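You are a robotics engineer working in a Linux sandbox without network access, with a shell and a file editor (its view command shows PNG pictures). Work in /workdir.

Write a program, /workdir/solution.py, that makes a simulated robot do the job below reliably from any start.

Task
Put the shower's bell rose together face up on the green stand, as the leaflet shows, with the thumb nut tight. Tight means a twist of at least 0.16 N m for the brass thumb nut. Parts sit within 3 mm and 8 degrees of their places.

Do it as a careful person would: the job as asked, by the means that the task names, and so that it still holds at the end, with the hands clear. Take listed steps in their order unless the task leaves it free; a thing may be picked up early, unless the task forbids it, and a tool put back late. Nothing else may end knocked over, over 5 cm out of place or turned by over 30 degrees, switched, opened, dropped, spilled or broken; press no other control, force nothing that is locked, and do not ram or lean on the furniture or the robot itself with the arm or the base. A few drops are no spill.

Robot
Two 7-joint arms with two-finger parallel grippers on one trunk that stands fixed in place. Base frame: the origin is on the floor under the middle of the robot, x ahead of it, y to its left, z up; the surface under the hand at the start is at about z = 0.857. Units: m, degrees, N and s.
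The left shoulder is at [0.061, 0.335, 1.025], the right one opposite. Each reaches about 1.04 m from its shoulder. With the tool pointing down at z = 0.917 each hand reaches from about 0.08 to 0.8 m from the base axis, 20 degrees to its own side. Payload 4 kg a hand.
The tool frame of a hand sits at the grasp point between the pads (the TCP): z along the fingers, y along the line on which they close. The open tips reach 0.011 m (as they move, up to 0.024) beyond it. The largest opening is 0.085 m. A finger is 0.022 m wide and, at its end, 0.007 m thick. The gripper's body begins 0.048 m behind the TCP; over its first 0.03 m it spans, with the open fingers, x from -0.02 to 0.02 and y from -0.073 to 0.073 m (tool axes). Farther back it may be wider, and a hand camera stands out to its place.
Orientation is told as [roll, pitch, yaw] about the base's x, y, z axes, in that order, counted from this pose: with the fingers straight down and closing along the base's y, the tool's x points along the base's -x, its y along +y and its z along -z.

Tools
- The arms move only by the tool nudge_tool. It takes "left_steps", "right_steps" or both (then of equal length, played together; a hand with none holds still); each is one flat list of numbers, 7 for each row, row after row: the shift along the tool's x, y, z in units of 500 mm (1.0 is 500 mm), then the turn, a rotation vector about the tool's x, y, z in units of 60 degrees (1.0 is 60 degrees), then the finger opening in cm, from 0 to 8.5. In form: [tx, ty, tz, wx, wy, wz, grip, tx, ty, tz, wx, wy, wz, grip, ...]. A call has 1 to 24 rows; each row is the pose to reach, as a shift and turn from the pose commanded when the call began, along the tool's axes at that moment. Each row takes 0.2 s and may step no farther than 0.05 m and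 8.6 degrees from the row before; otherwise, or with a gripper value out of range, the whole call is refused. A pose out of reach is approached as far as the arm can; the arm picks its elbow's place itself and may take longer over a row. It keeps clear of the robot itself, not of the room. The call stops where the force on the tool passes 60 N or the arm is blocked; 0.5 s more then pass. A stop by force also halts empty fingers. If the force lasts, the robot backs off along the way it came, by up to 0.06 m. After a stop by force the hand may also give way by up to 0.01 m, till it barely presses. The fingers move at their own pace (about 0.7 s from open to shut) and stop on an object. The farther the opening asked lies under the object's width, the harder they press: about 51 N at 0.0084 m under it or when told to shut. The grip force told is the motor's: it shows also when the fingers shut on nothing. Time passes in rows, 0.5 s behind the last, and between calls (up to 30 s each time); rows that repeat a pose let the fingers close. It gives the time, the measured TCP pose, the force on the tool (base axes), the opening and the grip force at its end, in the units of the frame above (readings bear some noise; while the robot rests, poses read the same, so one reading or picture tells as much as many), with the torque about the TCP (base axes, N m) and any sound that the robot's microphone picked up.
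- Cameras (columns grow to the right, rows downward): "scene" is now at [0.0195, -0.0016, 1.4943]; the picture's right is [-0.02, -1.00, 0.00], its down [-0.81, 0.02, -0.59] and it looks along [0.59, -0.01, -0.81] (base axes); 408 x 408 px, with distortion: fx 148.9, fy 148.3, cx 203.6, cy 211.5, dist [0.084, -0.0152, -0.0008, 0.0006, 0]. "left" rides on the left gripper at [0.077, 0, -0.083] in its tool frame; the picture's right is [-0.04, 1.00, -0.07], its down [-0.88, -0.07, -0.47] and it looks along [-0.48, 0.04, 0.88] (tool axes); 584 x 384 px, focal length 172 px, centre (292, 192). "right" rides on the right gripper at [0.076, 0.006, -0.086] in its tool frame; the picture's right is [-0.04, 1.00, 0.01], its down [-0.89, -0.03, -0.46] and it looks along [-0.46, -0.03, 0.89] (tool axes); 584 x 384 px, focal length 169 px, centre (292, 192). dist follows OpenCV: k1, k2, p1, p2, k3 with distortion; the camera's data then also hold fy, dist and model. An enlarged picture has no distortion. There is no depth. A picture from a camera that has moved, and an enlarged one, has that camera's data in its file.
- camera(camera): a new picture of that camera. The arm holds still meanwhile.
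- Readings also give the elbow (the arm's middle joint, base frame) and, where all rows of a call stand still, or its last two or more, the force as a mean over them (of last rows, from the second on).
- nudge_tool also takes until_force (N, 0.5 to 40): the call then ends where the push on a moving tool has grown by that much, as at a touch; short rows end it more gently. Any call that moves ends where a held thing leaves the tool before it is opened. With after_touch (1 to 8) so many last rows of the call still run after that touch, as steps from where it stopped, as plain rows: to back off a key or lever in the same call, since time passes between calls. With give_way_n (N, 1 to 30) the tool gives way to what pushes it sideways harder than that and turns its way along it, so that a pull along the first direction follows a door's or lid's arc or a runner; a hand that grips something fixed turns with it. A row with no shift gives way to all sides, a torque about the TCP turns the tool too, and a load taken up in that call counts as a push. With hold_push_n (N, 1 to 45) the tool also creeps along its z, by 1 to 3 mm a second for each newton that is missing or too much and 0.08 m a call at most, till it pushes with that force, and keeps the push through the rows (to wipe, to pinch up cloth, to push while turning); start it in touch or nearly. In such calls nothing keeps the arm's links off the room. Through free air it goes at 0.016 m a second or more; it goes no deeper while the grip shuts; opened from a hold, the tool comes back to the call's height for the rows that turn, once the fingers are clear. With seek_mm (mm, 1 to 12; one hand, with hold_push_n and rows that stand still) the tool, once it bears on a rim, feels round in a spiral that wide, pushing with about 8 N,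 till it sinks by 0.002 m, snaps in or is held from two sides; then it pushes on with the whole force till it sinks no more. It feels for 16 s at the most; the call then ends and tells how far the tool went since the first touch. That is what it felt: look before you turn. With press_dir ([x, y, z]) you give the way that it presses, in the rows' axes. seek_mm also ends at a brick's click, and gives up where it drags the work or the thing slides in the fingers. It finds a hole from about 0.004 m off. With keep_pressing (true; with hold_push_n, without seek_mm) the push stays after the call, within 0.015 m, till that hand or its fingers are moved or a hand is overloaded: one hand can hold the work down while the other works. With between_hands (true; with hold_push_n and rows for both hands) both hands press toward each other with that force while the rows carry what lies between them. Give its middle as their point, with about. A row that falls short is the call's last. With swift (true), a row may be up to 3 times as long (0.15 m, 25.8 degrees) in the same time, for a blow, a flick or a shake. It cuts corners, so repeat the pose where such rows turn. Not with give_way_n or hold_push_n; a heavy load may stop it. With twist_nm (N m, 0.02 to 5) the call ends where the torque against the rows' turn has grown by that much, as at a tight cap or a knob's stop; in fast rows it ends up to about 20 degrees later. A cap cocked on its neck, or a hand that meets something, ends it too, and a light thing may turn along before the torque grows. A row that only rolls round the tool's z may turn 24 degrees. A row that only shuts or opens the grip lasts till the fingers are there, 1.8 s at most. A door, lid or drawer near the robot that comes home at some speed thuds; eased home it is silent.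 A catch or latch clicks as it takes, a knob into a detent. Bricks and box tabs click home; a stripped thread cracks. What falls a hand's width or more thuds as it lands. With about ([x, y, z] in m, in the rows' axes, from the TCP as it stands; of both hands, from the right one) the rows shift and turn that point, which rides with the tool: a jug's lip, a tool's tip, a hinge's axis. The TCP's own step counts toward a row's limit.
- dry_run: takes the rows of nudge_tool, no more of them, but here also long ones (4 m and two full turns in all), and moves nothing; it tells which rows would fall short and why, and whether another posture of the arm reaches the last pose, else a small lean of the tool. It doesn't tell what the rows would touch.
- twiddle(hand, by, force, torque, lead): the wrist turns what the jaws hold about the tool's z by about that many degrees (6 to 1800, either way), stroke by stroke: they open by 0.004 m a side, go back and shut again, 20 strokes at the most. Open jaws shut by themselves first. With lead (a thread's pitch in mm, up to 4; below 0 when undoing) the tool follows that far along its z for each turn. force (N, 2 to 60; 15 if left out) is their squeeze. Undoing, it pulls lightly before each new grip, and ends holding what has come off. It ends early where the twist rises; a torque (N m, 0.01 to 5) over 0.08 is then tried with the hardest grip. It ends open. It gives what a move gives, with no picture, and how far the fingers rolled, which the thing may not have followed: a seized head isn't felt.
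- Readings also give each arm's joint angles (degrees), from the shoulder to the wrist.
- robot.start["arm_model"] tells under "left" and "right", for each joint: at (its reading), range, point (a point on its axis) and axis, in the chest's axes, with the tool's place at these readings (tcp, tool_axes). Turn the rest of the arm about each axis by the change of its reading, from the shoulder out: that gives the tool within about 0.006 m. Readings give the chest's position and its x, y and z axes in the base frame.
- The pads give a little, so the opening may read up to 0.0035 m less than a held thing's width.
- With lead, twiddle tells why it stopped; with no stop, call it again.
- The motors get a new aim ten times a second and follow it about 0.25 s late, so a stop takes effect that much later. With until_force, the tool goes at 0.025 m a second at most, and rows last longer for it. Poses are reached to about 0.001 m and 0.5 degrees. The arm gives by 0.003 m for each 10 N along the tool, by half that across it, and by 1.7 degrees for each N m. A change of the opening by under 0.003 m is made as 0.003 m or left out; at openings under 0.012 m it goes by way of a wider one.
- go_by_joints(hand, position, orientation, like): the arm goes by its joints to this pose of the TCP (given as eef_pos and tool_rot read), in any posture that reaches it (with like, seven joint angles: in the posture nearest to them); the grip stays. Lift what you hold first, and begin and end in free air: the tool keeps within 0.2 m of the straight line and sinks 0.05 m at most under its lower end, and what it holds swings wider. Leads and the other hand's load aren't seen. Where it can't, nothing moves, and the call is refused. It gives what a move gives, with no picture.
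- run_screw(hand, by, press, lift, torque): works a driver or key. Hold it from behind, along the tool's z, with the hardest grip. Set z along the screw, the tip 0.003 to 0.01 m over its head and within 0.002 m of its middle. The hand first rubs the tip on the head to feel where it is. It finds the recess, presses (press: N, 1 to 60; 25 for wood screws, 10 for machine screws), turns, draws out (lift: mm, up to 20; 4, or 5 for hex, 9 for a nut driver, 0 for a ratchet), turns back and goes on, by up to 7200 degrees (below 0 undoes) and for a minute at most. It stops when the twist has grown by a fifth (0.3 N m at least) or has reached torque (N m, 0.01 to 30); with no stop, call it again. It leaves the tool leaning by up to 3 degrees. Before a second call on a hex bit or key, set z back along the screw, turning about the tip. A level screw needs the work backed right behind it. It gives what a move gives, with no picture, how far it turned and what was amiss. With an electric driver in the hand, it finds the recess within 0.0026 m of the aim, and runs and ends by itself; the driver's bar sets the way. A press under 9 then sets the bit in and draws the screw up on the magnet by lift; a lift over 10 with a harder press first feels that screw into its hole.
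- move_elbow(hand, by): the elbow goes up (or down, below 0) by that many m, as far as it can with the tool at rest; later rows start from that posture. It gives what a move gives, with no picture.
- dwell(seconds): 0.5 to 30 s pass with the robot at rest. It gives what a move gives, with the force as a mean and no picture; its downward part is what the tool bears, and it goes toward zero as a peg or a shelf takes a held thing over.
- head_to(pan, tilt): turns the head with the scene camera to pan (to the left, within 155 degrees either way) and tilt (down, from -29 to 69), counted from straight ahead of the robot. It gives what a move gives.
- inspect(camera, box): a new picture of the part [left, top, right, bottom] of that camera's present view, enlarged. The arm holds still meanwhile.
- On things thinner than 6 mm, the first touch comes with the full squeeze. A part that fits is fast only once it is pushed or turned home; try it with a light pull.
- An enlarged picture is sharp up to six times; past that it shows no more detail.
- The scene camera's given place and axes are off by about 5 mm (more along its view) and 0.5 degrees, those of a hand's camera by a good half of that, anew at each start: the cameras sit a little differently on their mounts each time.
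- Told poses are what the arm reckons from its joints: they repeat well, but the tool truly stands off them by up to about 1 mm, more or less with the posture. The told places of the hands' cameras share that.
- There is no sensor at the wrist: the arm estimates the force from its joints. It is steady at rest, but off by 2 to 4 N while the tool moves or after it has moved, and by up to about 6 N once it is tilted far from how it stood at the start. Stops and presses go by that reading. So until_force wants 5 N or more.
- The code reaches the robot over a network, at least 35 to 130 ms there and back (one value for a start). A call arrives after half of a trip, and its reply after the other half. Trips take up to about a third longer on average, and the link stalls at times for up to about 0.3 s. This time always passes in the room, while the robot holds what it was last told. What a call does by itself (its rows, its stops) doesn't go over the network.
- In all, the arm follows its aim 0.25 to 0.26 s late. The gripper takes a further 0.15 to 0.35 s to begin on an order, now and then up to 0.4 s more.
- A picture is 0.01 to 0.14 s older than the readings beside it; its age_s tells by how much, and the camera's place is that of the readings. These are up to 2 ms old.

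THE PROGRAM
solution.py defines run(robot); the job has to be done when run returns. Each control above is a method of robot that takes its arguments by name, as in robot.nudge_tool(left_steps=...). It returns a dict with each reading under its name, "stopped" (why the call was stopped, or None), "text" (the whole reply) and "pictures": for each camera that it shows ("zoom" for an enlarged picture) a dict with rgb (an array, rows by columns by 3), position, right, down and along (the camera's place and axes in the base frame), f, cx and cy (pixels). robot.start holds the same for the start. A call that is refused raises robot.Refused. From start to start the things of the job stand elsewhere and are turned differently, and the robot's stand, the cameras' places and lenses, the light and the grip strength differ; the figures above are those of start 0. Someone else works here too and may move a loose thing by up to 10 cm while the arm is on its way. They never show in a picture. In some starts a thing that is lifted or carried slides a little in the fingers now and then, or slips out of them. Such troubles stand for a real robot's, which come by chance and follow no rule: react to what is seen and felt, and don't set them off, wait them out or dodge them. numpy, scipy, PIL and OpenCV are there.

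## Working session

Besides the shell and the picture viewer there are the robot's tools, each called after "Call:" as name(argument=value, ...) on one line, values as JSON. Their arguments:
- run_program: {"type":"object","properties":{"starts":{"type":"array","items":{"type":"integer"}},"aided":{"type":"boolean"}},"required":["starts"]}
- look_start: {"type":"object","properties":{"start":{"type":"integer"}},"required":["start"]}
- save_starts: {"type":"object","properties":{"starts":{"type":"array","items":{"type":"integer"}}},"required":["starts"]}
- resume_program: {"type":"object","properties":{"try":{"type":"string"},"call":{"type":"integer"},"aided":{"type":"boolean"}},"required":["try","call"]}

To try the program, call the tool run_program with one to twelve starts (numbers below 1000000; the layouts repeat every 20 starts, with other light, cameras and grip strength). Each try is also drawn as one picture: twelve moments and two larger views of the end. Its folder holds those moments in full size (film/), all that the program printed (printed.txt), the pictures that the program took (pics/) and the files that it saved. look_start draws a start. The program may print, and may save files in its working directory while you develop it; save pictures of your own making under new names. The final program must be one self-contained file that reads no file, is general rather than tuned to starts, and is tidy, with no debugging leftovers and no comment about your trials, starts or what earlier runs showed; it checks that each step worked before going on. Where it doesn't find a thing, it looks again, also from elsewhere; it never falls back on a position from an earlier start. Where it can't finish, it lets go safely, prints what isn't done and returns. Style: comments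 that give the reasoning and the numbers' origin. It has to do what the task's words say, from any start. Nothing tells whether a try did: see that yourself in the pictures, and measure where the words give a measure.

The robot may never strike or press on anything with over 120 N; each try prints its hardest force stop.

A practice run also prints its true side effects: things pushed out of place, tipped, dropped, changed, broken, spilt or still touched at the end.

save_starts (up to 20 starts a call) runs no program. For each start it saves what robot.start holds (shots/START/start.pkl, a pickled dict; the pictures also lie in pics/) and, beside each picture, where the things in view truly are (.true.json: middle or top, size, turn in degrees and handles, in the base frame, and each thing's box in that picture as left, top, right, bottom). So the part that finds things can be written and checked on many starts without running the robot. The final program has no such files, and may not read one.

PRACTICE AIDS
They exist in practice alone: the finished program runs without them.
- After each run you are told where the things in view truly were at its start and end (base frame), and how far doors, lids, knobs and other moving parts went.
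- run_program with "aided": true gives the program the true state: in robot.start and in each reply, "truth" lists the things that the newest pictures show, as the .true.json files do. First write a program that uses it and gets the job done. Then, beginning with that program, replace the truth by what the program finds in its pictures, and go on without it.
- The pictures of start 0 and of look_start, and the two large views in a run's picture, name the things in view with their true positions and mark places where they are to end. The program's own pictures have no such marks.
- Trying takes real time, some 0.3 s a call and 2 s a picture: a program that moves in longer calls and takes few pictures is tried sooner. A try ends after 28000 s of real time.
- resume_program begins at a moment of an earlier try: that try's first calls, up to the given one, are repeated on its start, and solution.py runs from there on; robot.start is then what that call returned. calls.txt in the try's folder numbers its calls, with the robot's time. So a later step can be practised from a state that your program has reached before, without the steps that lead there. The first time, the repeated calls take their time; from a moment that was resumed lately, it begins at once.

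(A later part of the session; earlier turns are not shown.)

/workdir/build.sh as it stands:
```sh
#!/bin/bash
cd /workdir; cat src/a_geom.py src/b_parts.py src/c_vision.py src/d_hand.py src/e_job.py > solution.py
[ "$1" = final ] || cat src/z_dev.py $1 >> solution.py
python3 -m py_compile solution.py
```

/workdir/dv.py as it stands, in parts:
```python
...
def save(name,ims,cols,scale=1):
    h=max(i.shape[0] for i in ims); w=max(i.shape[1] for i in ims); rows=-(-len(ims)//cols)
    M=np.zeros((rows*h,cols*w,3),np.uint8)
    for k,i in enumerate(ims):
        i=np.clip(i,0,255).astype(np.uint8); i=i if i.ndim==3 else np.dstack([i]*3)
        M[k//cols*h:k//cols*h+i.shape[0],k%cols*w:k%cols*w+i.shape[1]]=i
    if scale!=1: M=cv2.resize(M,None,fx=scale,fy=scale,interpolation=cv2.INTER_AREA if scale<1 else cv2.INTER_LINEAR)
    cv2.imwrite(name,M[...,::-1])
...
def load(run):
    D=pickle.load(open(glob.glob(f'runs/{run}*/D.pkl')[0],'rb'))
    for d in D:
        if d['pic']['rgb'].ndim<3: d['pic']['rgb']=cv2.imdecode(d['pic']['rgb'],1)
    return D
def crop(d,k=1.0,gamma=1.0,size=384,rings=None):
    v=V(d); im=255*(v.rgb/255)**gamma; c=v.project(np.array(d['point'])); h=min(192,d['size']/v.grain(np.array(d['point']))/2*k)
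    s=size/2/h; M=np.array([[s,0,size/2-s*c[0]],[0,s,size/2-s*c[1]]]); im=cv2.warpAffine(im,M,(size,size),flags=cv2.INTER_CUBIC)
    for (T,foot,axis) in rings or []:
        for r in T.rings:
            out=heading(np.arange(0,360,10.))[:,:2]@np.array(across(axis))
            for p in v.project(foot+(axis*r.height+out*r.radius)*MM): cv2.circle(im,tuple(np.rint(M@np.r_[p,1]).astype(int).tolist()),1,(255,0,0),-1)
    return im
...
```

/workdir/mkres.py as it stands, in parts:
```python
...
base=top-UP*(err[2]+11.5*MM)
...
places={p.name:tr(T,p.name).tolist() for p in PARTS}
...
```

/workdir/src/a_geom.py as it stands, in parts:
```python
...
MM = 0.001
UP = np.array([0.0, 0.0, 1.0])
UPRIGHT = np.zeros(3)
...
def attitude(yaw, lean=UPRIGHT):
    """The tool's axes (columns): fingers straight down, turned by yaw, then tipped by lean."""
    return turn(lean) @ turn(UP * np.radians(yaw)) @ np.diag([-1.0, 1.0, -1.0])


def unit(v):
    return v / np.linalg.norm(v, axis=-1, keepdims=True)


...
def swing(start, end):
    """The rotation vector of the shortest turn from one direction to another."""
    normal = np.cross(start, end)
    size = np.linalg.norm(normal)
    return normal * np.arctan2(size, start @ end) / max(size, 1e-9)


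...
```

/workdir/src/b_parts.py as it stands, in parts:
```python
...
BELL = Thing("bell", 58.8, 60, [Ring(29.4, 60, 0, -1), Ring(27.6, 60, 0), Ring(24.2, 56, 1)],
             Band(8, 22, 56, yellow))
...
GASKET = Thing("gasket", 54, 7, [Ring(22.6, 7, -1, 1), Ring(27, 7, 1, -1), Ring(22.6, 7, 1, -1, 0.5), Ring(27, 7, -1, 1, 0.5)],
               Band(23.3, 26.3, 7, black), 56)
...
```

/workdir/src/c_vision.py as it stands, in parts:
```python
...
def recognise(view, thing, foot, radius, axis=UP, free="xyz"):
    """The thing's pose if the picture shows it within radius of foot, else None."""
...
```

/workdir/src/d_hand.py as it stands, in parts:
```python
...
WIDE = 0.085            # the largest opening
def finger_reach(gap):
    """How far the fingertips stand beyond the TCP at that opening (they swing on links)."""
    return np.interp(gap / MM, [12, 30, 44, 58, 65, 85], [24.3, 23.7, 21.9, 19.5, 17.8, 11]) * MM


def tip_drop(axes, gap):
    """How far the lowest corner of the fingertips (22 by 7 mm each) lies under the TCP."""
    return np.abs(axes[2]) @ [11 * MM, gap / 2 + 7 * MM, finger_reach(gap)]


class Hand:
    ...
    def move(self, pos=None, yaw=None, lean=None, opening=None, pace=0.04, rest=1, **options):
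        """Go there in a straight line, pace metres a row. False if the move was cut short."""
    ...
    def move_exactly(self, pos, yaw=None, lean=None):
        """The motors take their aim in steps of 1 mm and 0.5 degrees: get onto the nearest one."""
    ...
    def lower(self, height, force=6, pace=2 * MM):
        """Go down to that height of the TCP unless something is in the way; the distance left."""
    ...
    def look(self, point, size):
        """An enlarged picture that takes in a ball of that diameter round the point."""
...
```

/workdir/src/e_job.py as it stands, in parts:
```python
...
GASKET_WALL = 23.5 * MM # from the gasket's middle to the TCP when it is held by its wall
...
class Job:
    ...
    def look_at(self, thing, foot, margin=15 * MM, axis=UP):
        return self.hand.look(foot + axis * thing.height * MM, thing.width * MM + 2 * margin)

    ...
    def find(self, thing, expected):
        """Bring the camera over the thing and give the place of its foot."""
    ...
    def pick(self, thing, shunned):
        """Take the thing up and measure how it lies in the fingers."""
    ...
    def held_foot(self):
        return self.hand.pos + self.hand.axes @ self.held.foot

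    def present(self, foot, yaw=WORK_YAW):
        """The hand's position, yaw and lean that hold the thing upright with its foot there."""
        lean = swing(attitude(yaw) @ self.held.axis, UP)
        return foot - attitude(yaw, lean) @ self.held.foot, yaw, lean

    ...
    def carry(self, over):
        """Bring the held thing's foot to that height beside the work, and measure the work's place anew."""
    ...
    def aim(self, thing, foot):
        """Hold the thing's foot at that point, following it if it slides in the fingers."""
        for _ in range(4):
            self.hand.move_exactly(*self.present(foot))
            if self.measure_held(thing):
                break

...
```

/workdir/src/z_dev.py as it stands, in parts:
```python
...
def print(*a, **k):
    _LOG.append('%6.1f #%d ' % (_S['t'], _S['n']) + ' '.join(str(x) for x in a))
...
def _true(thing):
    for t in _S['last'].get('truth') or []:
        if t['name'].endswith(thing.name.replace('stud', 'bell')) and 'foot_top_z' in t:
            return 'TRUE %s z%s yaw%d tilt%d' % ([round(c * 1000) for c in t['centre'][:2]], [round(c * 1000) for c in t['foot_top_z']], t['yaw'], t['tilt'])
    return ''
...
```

View /workdir/pics/m.png

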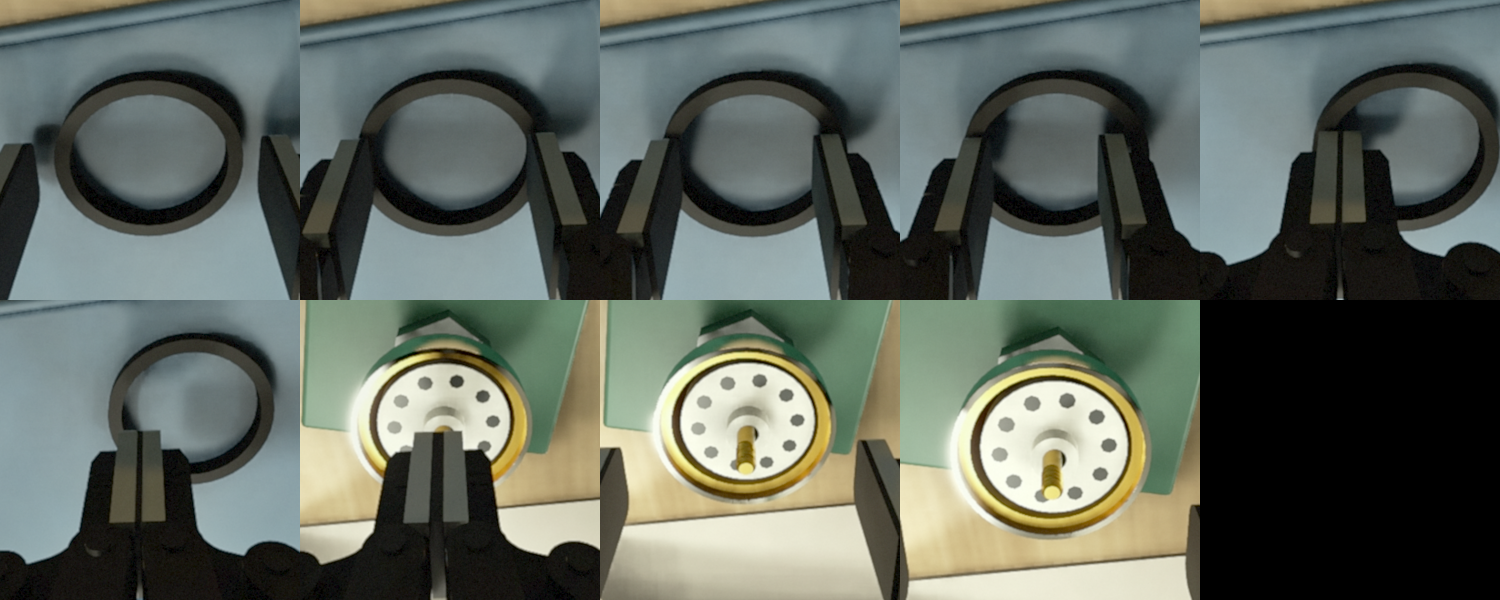

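```bash
cd /workdir && cat > src/h3.py <<'E'

def hook(job):
    hand = job.hand
    foot = job.find(GASKET, job.places['gasket'])
    def z():
        hand.look(foot, 0.1); t = next(t for t in _S['last']['truth'] if t['name'].endswith('gasket'))
        return round(t['foot_top_z'][0] * 1000) - 871, t['yaw']
    for yaw in np.arange(-90, -65, 2.5):
        for squeeze in (0, 6 * MM):
            offset = attitude(yaw)[:, 1] * -GASKET_WALL + UP * (1.5 * MM + finger_reach(0))
            hand.move(foot + offset + UP * 0.03, yaw, UPRIGHT, 17.4 * MM, rest=2)
            pose = recognise(job.look_at(GASKET, foot), GASKET, foot, 25 * MM); foot = np.r_[pose.foot[:2], foot[2]]
            hand.move_exactly(foot + offset + UP * 0.01); hand.move(foot + offset, pace=0.005)
            hand.move(opening=squeeze, rest=3); gap = hand.gap
            hand.move(foot + offset + UP * 0.005); a = z()
            hand.move(opening=14 * MM, rest=3); b = z()
            print('XX yaw', yaw, 'rel', yaw - a[1], 'squeeze', squeeze, 'gap %.1f' % (gap / MM), a, b, 'CAUGHT' if b[0] > 2 else '')
            if b[0] > 2:
                for name, d in (('y', [0, 2, 0]), ('x', [3, 0, 0]), ('z', [0, 0, 3])):
                    rows = [list(np.array(d) * s * MM / 0.5) + [0, 0, 0, 1.4] for s in (1, -1, 1, -1, 1, -1, 0)]
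                    hand.robot.nudge_tool(right_steps=np.ravel(rows).tolist(), swift=True); c = z(); print('XX    shake', name, c)
                    if c[0] <= 2: break
                else:
                    hand.move(hand.aim[:3] - attitude(yaw)[:, 1] * 0.035, opening=WIDE, rest=3); print('XX    wide', z())
            hand.move(hand.aim[:3] + UP * 0.025)
E
python3 mkres.py 025_start41 src/h3.py 4
```

```text
(no output)
```

Call:
resume_program(try="025_start41", call=166, aided=true)

```text
start 41: the program ran to its end; ended at 381 s after 157 calls; force stops 0; side effects: rose gasket is still touched; picture: runs/029_start41/film.png
truly, at the start (base frame, m): green holding stand middle [0.351, -0.135, 0.881], turned -10.0 degrees; chrome bell middle [0.369, 0.007, 0.911], turned -112.0 degrees; green flow limiter middle [0.291, 0.008, 0.876], turned -58.0 degrees; yellow grit screen middle [0.262, 0.118, 0.876], turned -128.0 degrees; white spreader disc middle [0.277, 0.171, 0.879], turned -169.0 degrees; black rubber gasket middle [0.344, 0.2, 0.875], turned -174.0 degrees; grey nozzle plate middle [0.338, 0.089, 0.876], turned 51.0 degrees; brass thumb nut middle [0.262, 0.074, 0.879], turned -16.0 degrees; mini shower gel bottle flip top middle [0.511, -0.161, 0.94], turned to -0.0 degrees (shut 0.0, open 150.0); mini shower gel bottle flip top middle [0.514, -0.21, 0.94], turned to -0.0 degrees (shut 0.0, open 150.0); mini shower gel bottle flip top middle [0.521, -0.259, 0.94], turned to -0.0 degrees (shut 0.0, open 150.0); mini shower gel bottle middle [0.512, -0.161, 0.9], turned -84.0 degrees; mini shower gel bottle middle [0.515, -0.21, 0.9], turned -84.0 degrees; mini shower gel bottle middle [0.522, -0.259, 0.9], turned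 -84.0 degrees; empty bulb box middle [0.554, 0.302, 0.943], turned -93.0 degrees; comb middle [0.488, 0.17, 0.868], turned 100.0 degrees
truly, at the end (base frame, m): green holding stand middle [0.351, -0.135, 0.881], turned -10.0 degrees; chrome bell middle [0.351, -0.136, 0.926], turned -132.0 degrees; white spreader disc middle [0.351, -0.136, 0.94], turned -179.0 degrees; black rubber gasket middle [0.303, 0.195, 0.905], turned 167.0 degrees; grey nozzle plate middle [0.338, 0.089, 0.876], turned 51.0 degrees; brass thumb nut middle [0.262, 0.074, 0.879], turned -16.0 degrees; blue parts board middle [0.317, 0.09, 0.871], turned -82.0 degrees; comb middle [0.488, 0.17, 0.868], turned 100.0 degrees; nail brush middle [0.492, 0.01, 0.88], turned 91.0 degrees; empty bulb box middle [0.554, 0.302, 0.943], turned -93.0 degrees; left top bench drawer middle [0.42, 0.032, 0.693], slid to 0.0 (shut 0.0, open 0.4)
truly, parts that move: mini shower gel bottle flip top turns from 0 (shut) to 150 (open) degrees: -0 at the start, -0 to -0 on the way, -0 at the end; mini shower gel bottle flip top turns from 0 (shut) to 150 (open) degrees: -0 at the start, -0 to -0 on the way, -0 at the end; mini shower gel bottle flip top turns from 0 (shut) to 150 (open) degrees: -0 at the start, -0 to -0 on the way, -0 at the end; left top bench drawer slides from 0 (shut) to 400 (open) mm: 0 at the start, 0 to 0 on the way, 0 at the end; mini shower gel bottle flip top turns from 0 (shut) to 150 (open) degrees: -0 at the start, -0 to -0 on the way, -0 at the end; left second bench drawer slides from 0 (shut) to 400 (open) mm: 0 at the start, 0 to 0 on the way, 0 at the end
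 ile "solution.py", line 1002, in hook
    pose = recognise(job.look_at(GASKET, foot), GASKET, foot, 25 * MM); foot = np.r_[pose.foot[:2], foot[2]]
                                                                                     ^^^^^^^^^
AttributeError: 'NoneType' object has no attribute 'foot'
```

```bash
cd /workdir; grep "XX\|<< meas\|!!\|Error\|Mishap" runs/029_start41/log.txt
```

```text
 236.0 #14 XX yaw -90.0 rel 86.0 squeeze 0 gap 6.5 (6, -176.0) (6, -176.0) CAUGHT
 238.2 #16 XX    shake y (5, -176.0)
 240.3 #18 XX    shake x (5, 172.0)
 242.5 #20 XX    shake z (5, 156.0)
 244.0 #22 XX    wide (0, 144.0)
 254.4 #32 XX yaw -90.0 rel -234.0 squeeze 0.006 gap 6.7 (5, 144.0) (0, 144.0) 
 265.6 #43 XX yaw -87.5 rel -231.5 squeeze 0 gap 6.7 (5, 144.0) (0, 142.0) 
 275.7 #53 XX yaw -87.5 rel -228.5 squeeze 0.006 gap 6.7 (6, 141.0) (0, 141.0) 
 285.8 #63 XX yaw -85.0 rel -226.0 squeeze 0 gap 6.5 (6, 141.0) (0, 141.0) 
 296.0 #73 XX yaw -85.0 rel -226.0 squeeze 0.006 gap 6.5 (5, 141.0) (0, 141.0) 
 306.1 #83 XX yaw -82.5 rel -223.5 squeeze 0 gap 6.5 (5, 141.0) (0, 141.0) 
 316.2 #93 XX yaw -82.5 rel -224.5 squeeze 0.006 gap 6.5 (6, 142.0) (0, 142.0) 
 327.0 #104 XX yaw -80.0 rel -223.0 squeeze 0 gap 6.5 (6, 143.0) (0, 143.0) 
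 337.1 #114 XX yaw -80.0 rel -223.0 squeeze 0.006 gap 6.5 (5, 143.0) (0, 143.0) 
 347.2 #124 XX yaw -77.5 rel -221.5 squeeze 0 gap 6.5 (6, 144.0) (0, 144.0) 
 359.5 #136 XX yaw -77.5 rel -222.5 squeeze 0.006 gap 6.7 (6, 145.0) (0, 145.0) 
 369.5 #146 XX yaw -75.0 rel -221.0 squeeze 0 gap 6.7 (6, 146.0) (4, 147.0) CAUGHT
 371.7 #148 XX    shake y (4, 151.0)
 373.8 #150 XX    shake x (3, 154.0)
 376.0 #152 XX    shake z (4, 155.0)
 378.0 #154 XX    wide (18, 163.0)
AttributeError: 'NoneType' object has no attribute 'foot'
```

```bash
cd /workdir && cat > src/h1.py <<'E'

def hook(job):
    hand = job.hand
    def see(tag):
        hand.look(job.base + UP * 0.065, 0.1); print('XX', tag, 'v%d' % (len(_D) - 1), (hand.pos / MM).round(1), 'gap %.1f' % (hand.gap / MM), _true(GASKET), _true(BELL), _C[-2][7])
    job.pick(GASKET, [])
    job.carry(job.base[2] + 0.1)
    hand.move(*job.present(job.base + UP * 0.1), pace=0.02, rest=0)
    job.aim(GASKET, job.base + UP * 0.067)
    away = unit((hand.pos - job.held_foot()) * [1, 1, 0] + 1e-9)
    axis = unit(UP - away * np.tan(np.radians(6)))
    lean = swing(attitude(-90) @ job.held.axis, axis)
    def at(foot): return foot - attitude(-90, lean) @ job.held.foot, -90, lean
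    hand.move_exactly(*at(job.base + UP * 0.065 + away * 0.001)); see('over')
    hand.lower(at(job.base + UP * 0.060)[0][2]); see('low')
    hand.move(opening=hand.gap + 5.5 * MM, rest=3); see('open')
    hand.move(opening=15 * MM, rest=4); see('open more')
    for k in range(2):
        hand.move(hand.aim[:3] + UP * 5 * MM, pace=2.5 * MM, rest=0); see('up')
    hand.move(hand.aim[:3] + UP * 20 * MM, pace=0.02, rest=1); see('up')
E
python3 mkres.py 025_start41 src/h1.py 4
```

```text
(no output)
```

Call:
resume_program(try="025_start41", call=166, aided=true)

```text
start 41: the program ran to its end; ended at 260 s after 37 calls; force stops 0; side effects: rose gasket is still touched; picture: runs/030_start41/film.png
truly, at the start (base frame, m): green holding stand middle [0.351, -0.135, 0.881], turned -10.0 degrees; chrome bell middle [0.369, 0.007, 0.911], turned -112.0 degrees; green flow limiter middle [0.291, 0.008, 0.876], turned -58.0 degrees; yellow grit screen middle [0.262, 0.118, 0.876], turned -128.0 degrees; white spreader disc middle [0.277, 0.171, 0.879], turned -169.0 degrees; black rubber gasket middle [0.344, 0.2, 0.875], turned -174.0 degrees; grey nozzle plate middle [0.338, 0.089, 0.876], turned 51.0 degrees; brass thumb nut middle [0.262, 0.074, 0.879], turned -16.0 degrees; mini shower gel bottle flip top middle [0.511, -0.161, 0.94], turned to -0.0 degrees (shut 0.0, open 150.0); mini shower gel bottle flip top middle [0.514, -0.21, 0.94], turned to -0.0 degrees (shut 0.0, open 150.0); mini shower gel bottle flip top middle [0.521, -0.259, 0.94], turned to -0.0 degrees (shut 0.0, open 150.0); mini shower gel bottle middle [0.512, -0.161, 0.9], turned -84.0 degrees; mini shower gel bottle middle [0.515, -0.21, 0.9], turned -84.0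 degrees; mini shower gel bottle middle [0.522, -0.259, 0.9], turned -84.0 degrees; empty bulb box middle [0.554, 0.302, 0.943], turned -93.0 degrees; comb middle [0.488, 0.17, 0.868], turned 100.0 degrees
truly, at the end (base frame, m): 
truly, parts that move: mini shower gel bottle flip top turns from 0 (shut) to 150 (open) degrees: -0 at the start, -0 to -0 on the way, -0 at the end; mini shower gel bottle flip top turns from 0 (shut) to 150 (open) degrees: -0 at the start, -0 to -0 on the way, -0 at the end; mini shower gel bottle flip top turns from 0 (shut) to 150 (open) degrees: -0 at the start, -0 to -0 on the way, -0 at the end; left top bench drawer slides from 0 (shut) to 400 (open) mm: 0 at the start, 0 to 0 on the way, 0 at the end; mini shower gel bottle flip top turns from 0 (shut) to 150 (open) degrees: -0 at the start, -0 to -0 on the way, -0 at the end; left second bench drawer slides from 0 (shut) to 400 (open) mm: 0 at the start, 0 to 0 on the way, 0 at the end
```

```bash
cd /workdir; grep "XX\|<< meas\|!!\|Error\|Mishap" runs/030_start41/log.txt; python3 -c "
from dv import *
D=load('030_start41'); save('pics/m.png',[crop(d,gamma=0.6,k=0.9,size=360) for d in D if d['tag']==''],4)"
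```

```text
 239.6 #15 << measure_held gasket False gap 6.5 Pose([-0.4 23.3 25.5] ax[0.3 0.2] q0.68) 
 247.9 #22 << measure_held gasket True gap 6.5 Pose([-0.9 23.2 25.4] ax[0.3 0.2] q0.71) 
 250.4 #25 XX over v6 [ 328.9 -134.5  978.8] gap 6.5   [0.4, 0.9, 0.2]
 251.8 #27 XX low v7 [ 329.3 -134.5  973.3] gap 6.5   [0.2, 1.8, 1.6]
 253.7 #29 XX open v8 [ 329.3 -134.4  973.5] gap 12.0   [-0.1, 1.9, 1.7]
 255.5 #31 XX open more v9 [ 329.3 -134.4  973.5] gap 14.7   [-0.1, 1.9, 1.7]
 256.8 #33 XX up v10 [ 329.2 -134.5  978.8] gap 14.7   [-0.6, 3.1, 0.1]
 258.1 #35 XX up v11 [ 329.  -134.5  983.7] gap 14.7   [0.9, 1.5, 0.8]
 259.5 #37 XX up v12 [ 329.3 -134.5 1003.7] gap 14.7   [-0.3, 0.2, 0.3]
```

View /workdir/pics/m.png

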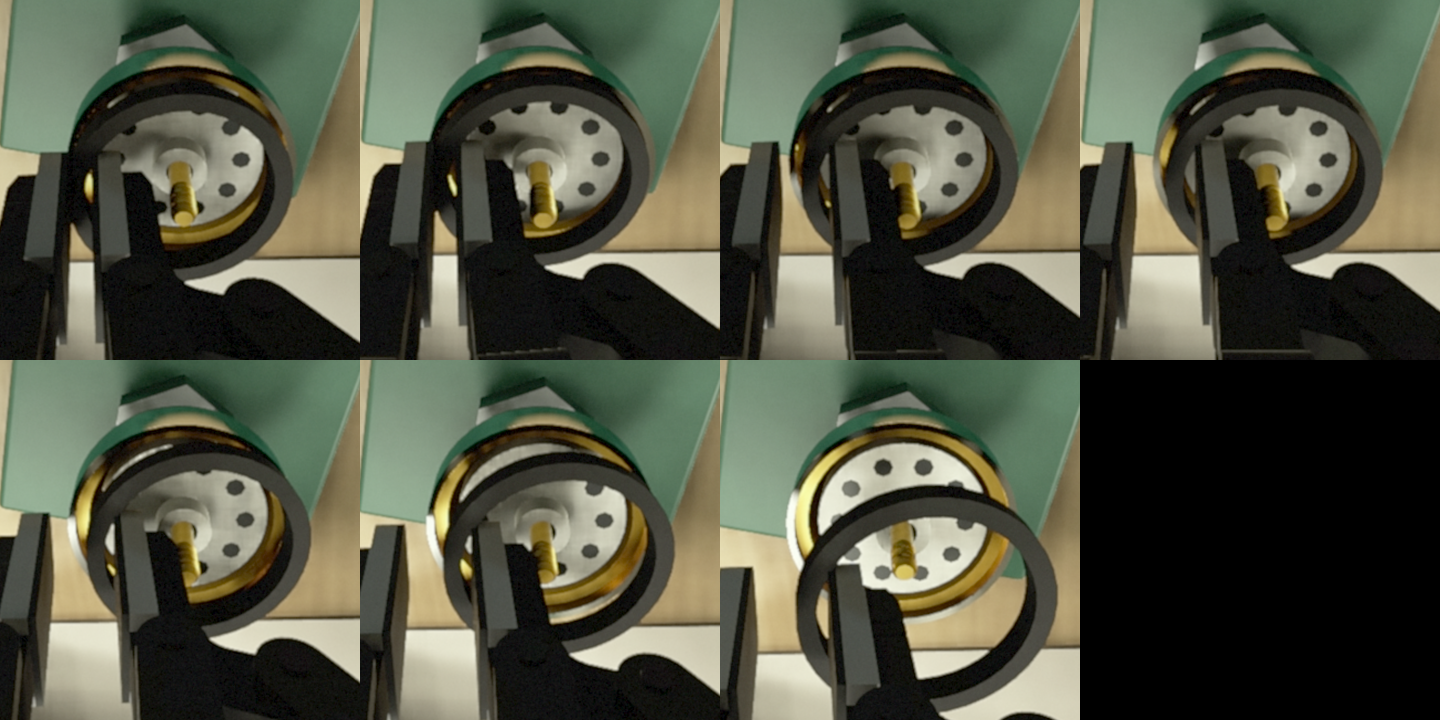

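```bash
cd /workdir && cat > src/h3.py <<'E'

def hook(job):
    hand = job.hand
    foot = job.find(GASKET, job.places['gasket']); home = foot.copy()
    def z():
        hand.look(foot, 0.1); t = next((t for t in _S['last']['truth'] if t['name'].endswith('gasket')), None)
        return (round(t['foot_top_z'][1] * 1000) - 878, t['yaw'], t['tilt']) if t else (-9, 0, 0)
    gy = -176; n = 0
    for k in range(16):
        want = (-4, 4)[k % 2]; yaw = gy + want; yaw += 22.5 * round((-90 - yaw) / 22.5)
        y = attitude(yaw)[:, 1]
        offset = y * -GASKET_WALL + UP * (1.5 * MM + finger_reach(0))
        hand.move(foot + offset + UP * 0.03, yaw, UPRIGHT, 17.4 * MM, rest=2)
        pose = recognise(job.look_at(GASKET, foot), GASKET, foot, 25 * MM); foot = np.r_[pose.foot[:2], foot[2]]
        hand.move_exactly(foot + offset + UP * 0.01); hand.move(foot + offset, pace=0.005)
        hand.move(opening=0, rest=3); gap = hand.gap; foot = home
        hand.move(foot + offset + UP * 0.005)
        hand.move(opening=16 * MM, rest=3); b = z()
        print('XX yaw', yaw, 'rel', (yaw - b[1] + 11) % 22.5 - 11, (yaw - b[1]) % 360, 'gap %.1f' % (gap / MM), b, 'CAUGHT' if b[0] > 2 else '')
        if b[0] > 2:
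            for a in (10, 20, 30):
                lean = np.cross(UP, y) * np.radians(a); ax = attitude(yaw, lean)
                p = foot + offset - ax[:, 2] * finger_reach(0); p[2] = foot[2] + MM + tip_drop(ax, 16 * MM)
                hand.move(p, lean=lean, rest=2); c = z()
                hand.move(p + UP * 0.004); hand.move(foot + offset + UP * 0.005, lean=UPRIGHT); b = z(); print('XX    lever', a, c, b)
                if b[0] <= 2: break
            else: return
        gy = b[1]
        hand.move(hand.aim[:3] + UP * 0.025)
E
python3 mkres.py 025_start41 src/h3.py 4
```

```text
(no output)
```

Call:
resume_program(try="025_start41", call=166, aided=true)

```text
start 41: the program ran to its end; ended at 407 s after 169 calls; force stops 0; side effects: none; picture: runs/031_start41/film.png
truly, at the start (base frame, m): green holding stand middle [0.351, -0.135, 0.881], turned -10.0 degrees; chrome bell middle [0.369, 0.007, 0.911], turned -112.0 degrees; green flow limiter middle [0.291, 0.008, 0.876], turned -58.0 degrees; yellow grit screen middle [0.262, 0.118, 0.876], turned -128.0 degrees; white spreader disc middle [0.277, 0.171, 0.879], turned -169.0 degrees; black rubber gasket middle [0.344, 0.2, 0.875], turned -174.0 degrees; grey nozzle plate middle [0.338, 0.089, 0.876], turned 51.0 degrees; brass thumb nut middle [0.262, 0.074, 0.879], turned -16.0 degrees; mini shower gel bottle flip top middle [0.511, -0.161, 0.94], turned to -0.0 degrees (shut 0.0, open 150.0); mini shower gel bottle flip top middle [0.514, -0.21, 0.94], turned to -0.0 degrees (shut 0.0, open 150.0); mini shower gel bottle flip top middle [0.521, -0.259, 0.94], turned to -0.0 degrees (shut 0.0, open 150.0); mini shower gel bottle middle [0.512, -0.161, 0.9],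 turned -84.0 degrees; mini shower gel bottle middle [0.515, -0.21, 0.9], turned -84.0 degrees; mini shower gel bottle middle [0.522, -0.259, 0.9], turned -84.0 degrees; empty bulb box middle [0.554, 0.302, 0.943], turned -93.0 degrees; comb middle [0.488, 0.17, 0.868], turned 100.0 degrees
truly, at the end (base frame, m): green holding stand middle [0.351, -0.135, 0.881], turned -10.0 degrees; black rubber gasket middle [0.347, 0.201, 0.875], turned -171.0 degrees; grey nozzle plate middle [0.338, 0.089, 0.876], turned 51.0 degrees; brass thumb nut middle [0.262, 0.075, 0.879], turned -16.0 degrees; blue parts board middle [0.317, 0.09, 0.871], turned -82.0 degrees; comb middle [0.488, 0.17, 0.868], turned 100.0 degrees; empty bulb box middle [0.554, 0.302, 0.943], turned -93.0 degrees; nail brush middle [0.492, 0.01, 0.88], turned 91.0 degrees; left top bench drawer middle [0.42, 0.032, 0.693], slid to 0.0 (shut 0.0, open 0.4); empty soap pack middle [0.533, -0.084, 0.887], turned -64.0 degrees
truly, parts that move: mini shower gel bottle flip top turns from 0 (shut) to 150 (open) degrees: -0 at the start, -0 to -0 on the way, -0 at the end; mini shower gel bottle flip top turns from 0 (shut) to 150 (open) degrees: -0 at the start, -0 to -0 on the way, -0 at the end; mini shower gel bottle flip top turns from 0 (shut) to 150 (open) degrees: -0 at the start, -0 to -0 on the way, -0 at the end; left top bench drawer slides from 0 (shut) to 400 (open) mm: 0 at the start, 0 to 0 on the way, 0 at the end; mini shower gel bottle flip top turns from 0 (shut) to 150 (open) degrees: -0 at the start, -0 to -0 on the way, -0 at the end; left second bench drawer slides from 0 (shut) to 400 (open) mm: 0 at the start, 0 to 0 on the way, 0 at the end
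```

```bash
cd /workdir; grep "XX\|<< meas\|!!\|Error\|Mishap" runs/031_start41/log.txt
```

```text
 237.0 #14 XX yaw -90.0 rel -4.0 86.0 gap 6.7 (6, -176.0, 2) CAUGHT
 241.0 #19 XX    lever 10 (0, -177.0, 0) (0, -177.0, 0)
 251.2 #28 XX yaw -83.0 rel 3.0 93.0 gap 6.5 (6, -176.0, 1) CAUGHT
 255.1 #33 XX    lever 10 (0, -175.0, 0) (0, -175.0, 0)
 266.3 #43 XX yaw -89.0 rel -4.0 86.0 gap 6.7 (0, -175.0, 0) 
 276.4 #52 XX yaw -81.0 rel 0.0 90.0 gap 6.7 (0, -171.0, 0) 
 286.3 #61 XX yaw -85.0 rel -3.0 87.0 gap 6.5 (0, -172.0, 0) 
 296.6 #70 XX yaw -100.5 rel 1.0 68.5 gap 6.7 (0, -169.0, 0) 
 306.9 #79 XX yaw -83.0 rel -2.0 88.0 gap 6.5 (0, -171.0, 0) 
 317.4 #88 XX yaw -99.5 rel 3.0 70.5 gap 6.7 (0, -170.0, 0) 
 327.6 #97 XX yaw -84.0 rel -2.0 88.0 gap 6.5 (0, -172.0, 0) 
 337.9 #106 XX yaw -100.5 rel 3.0 70.5 gap 6.7 (0, -171.0, 0) 
 348.3 #115 XX yaw -85.0 rel -3.0 87.0 gap 6.7 (0, -172.0, 0) 
 358.4 #124 XX yaw -100.5 rel 3.0 70.5 gap 6.7 (0, -171.0, 0) 
 368.7 #133 XX yaw -85.0 rel -3.0 87.0 gap 6.7 (0, -172.0, 0) 
 379.8 #143 XX yaw -100.5 rel 3.0 70.5 gap 6.5 (0, -171.0, 0) 
 389.9 #152 XX yaw -85.0 rel -3.0 87.0 gap 6.5 (0, -172.0, 0) 
 402.0 #163 XX yaw -100.5 rel 3.0 70.5 gap 6.7 (6, -171.0, 2) CAUGHT
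 405.9 #168 XX    lever 10 (0, -171.0, 0) (0, -171.0, 0)
```

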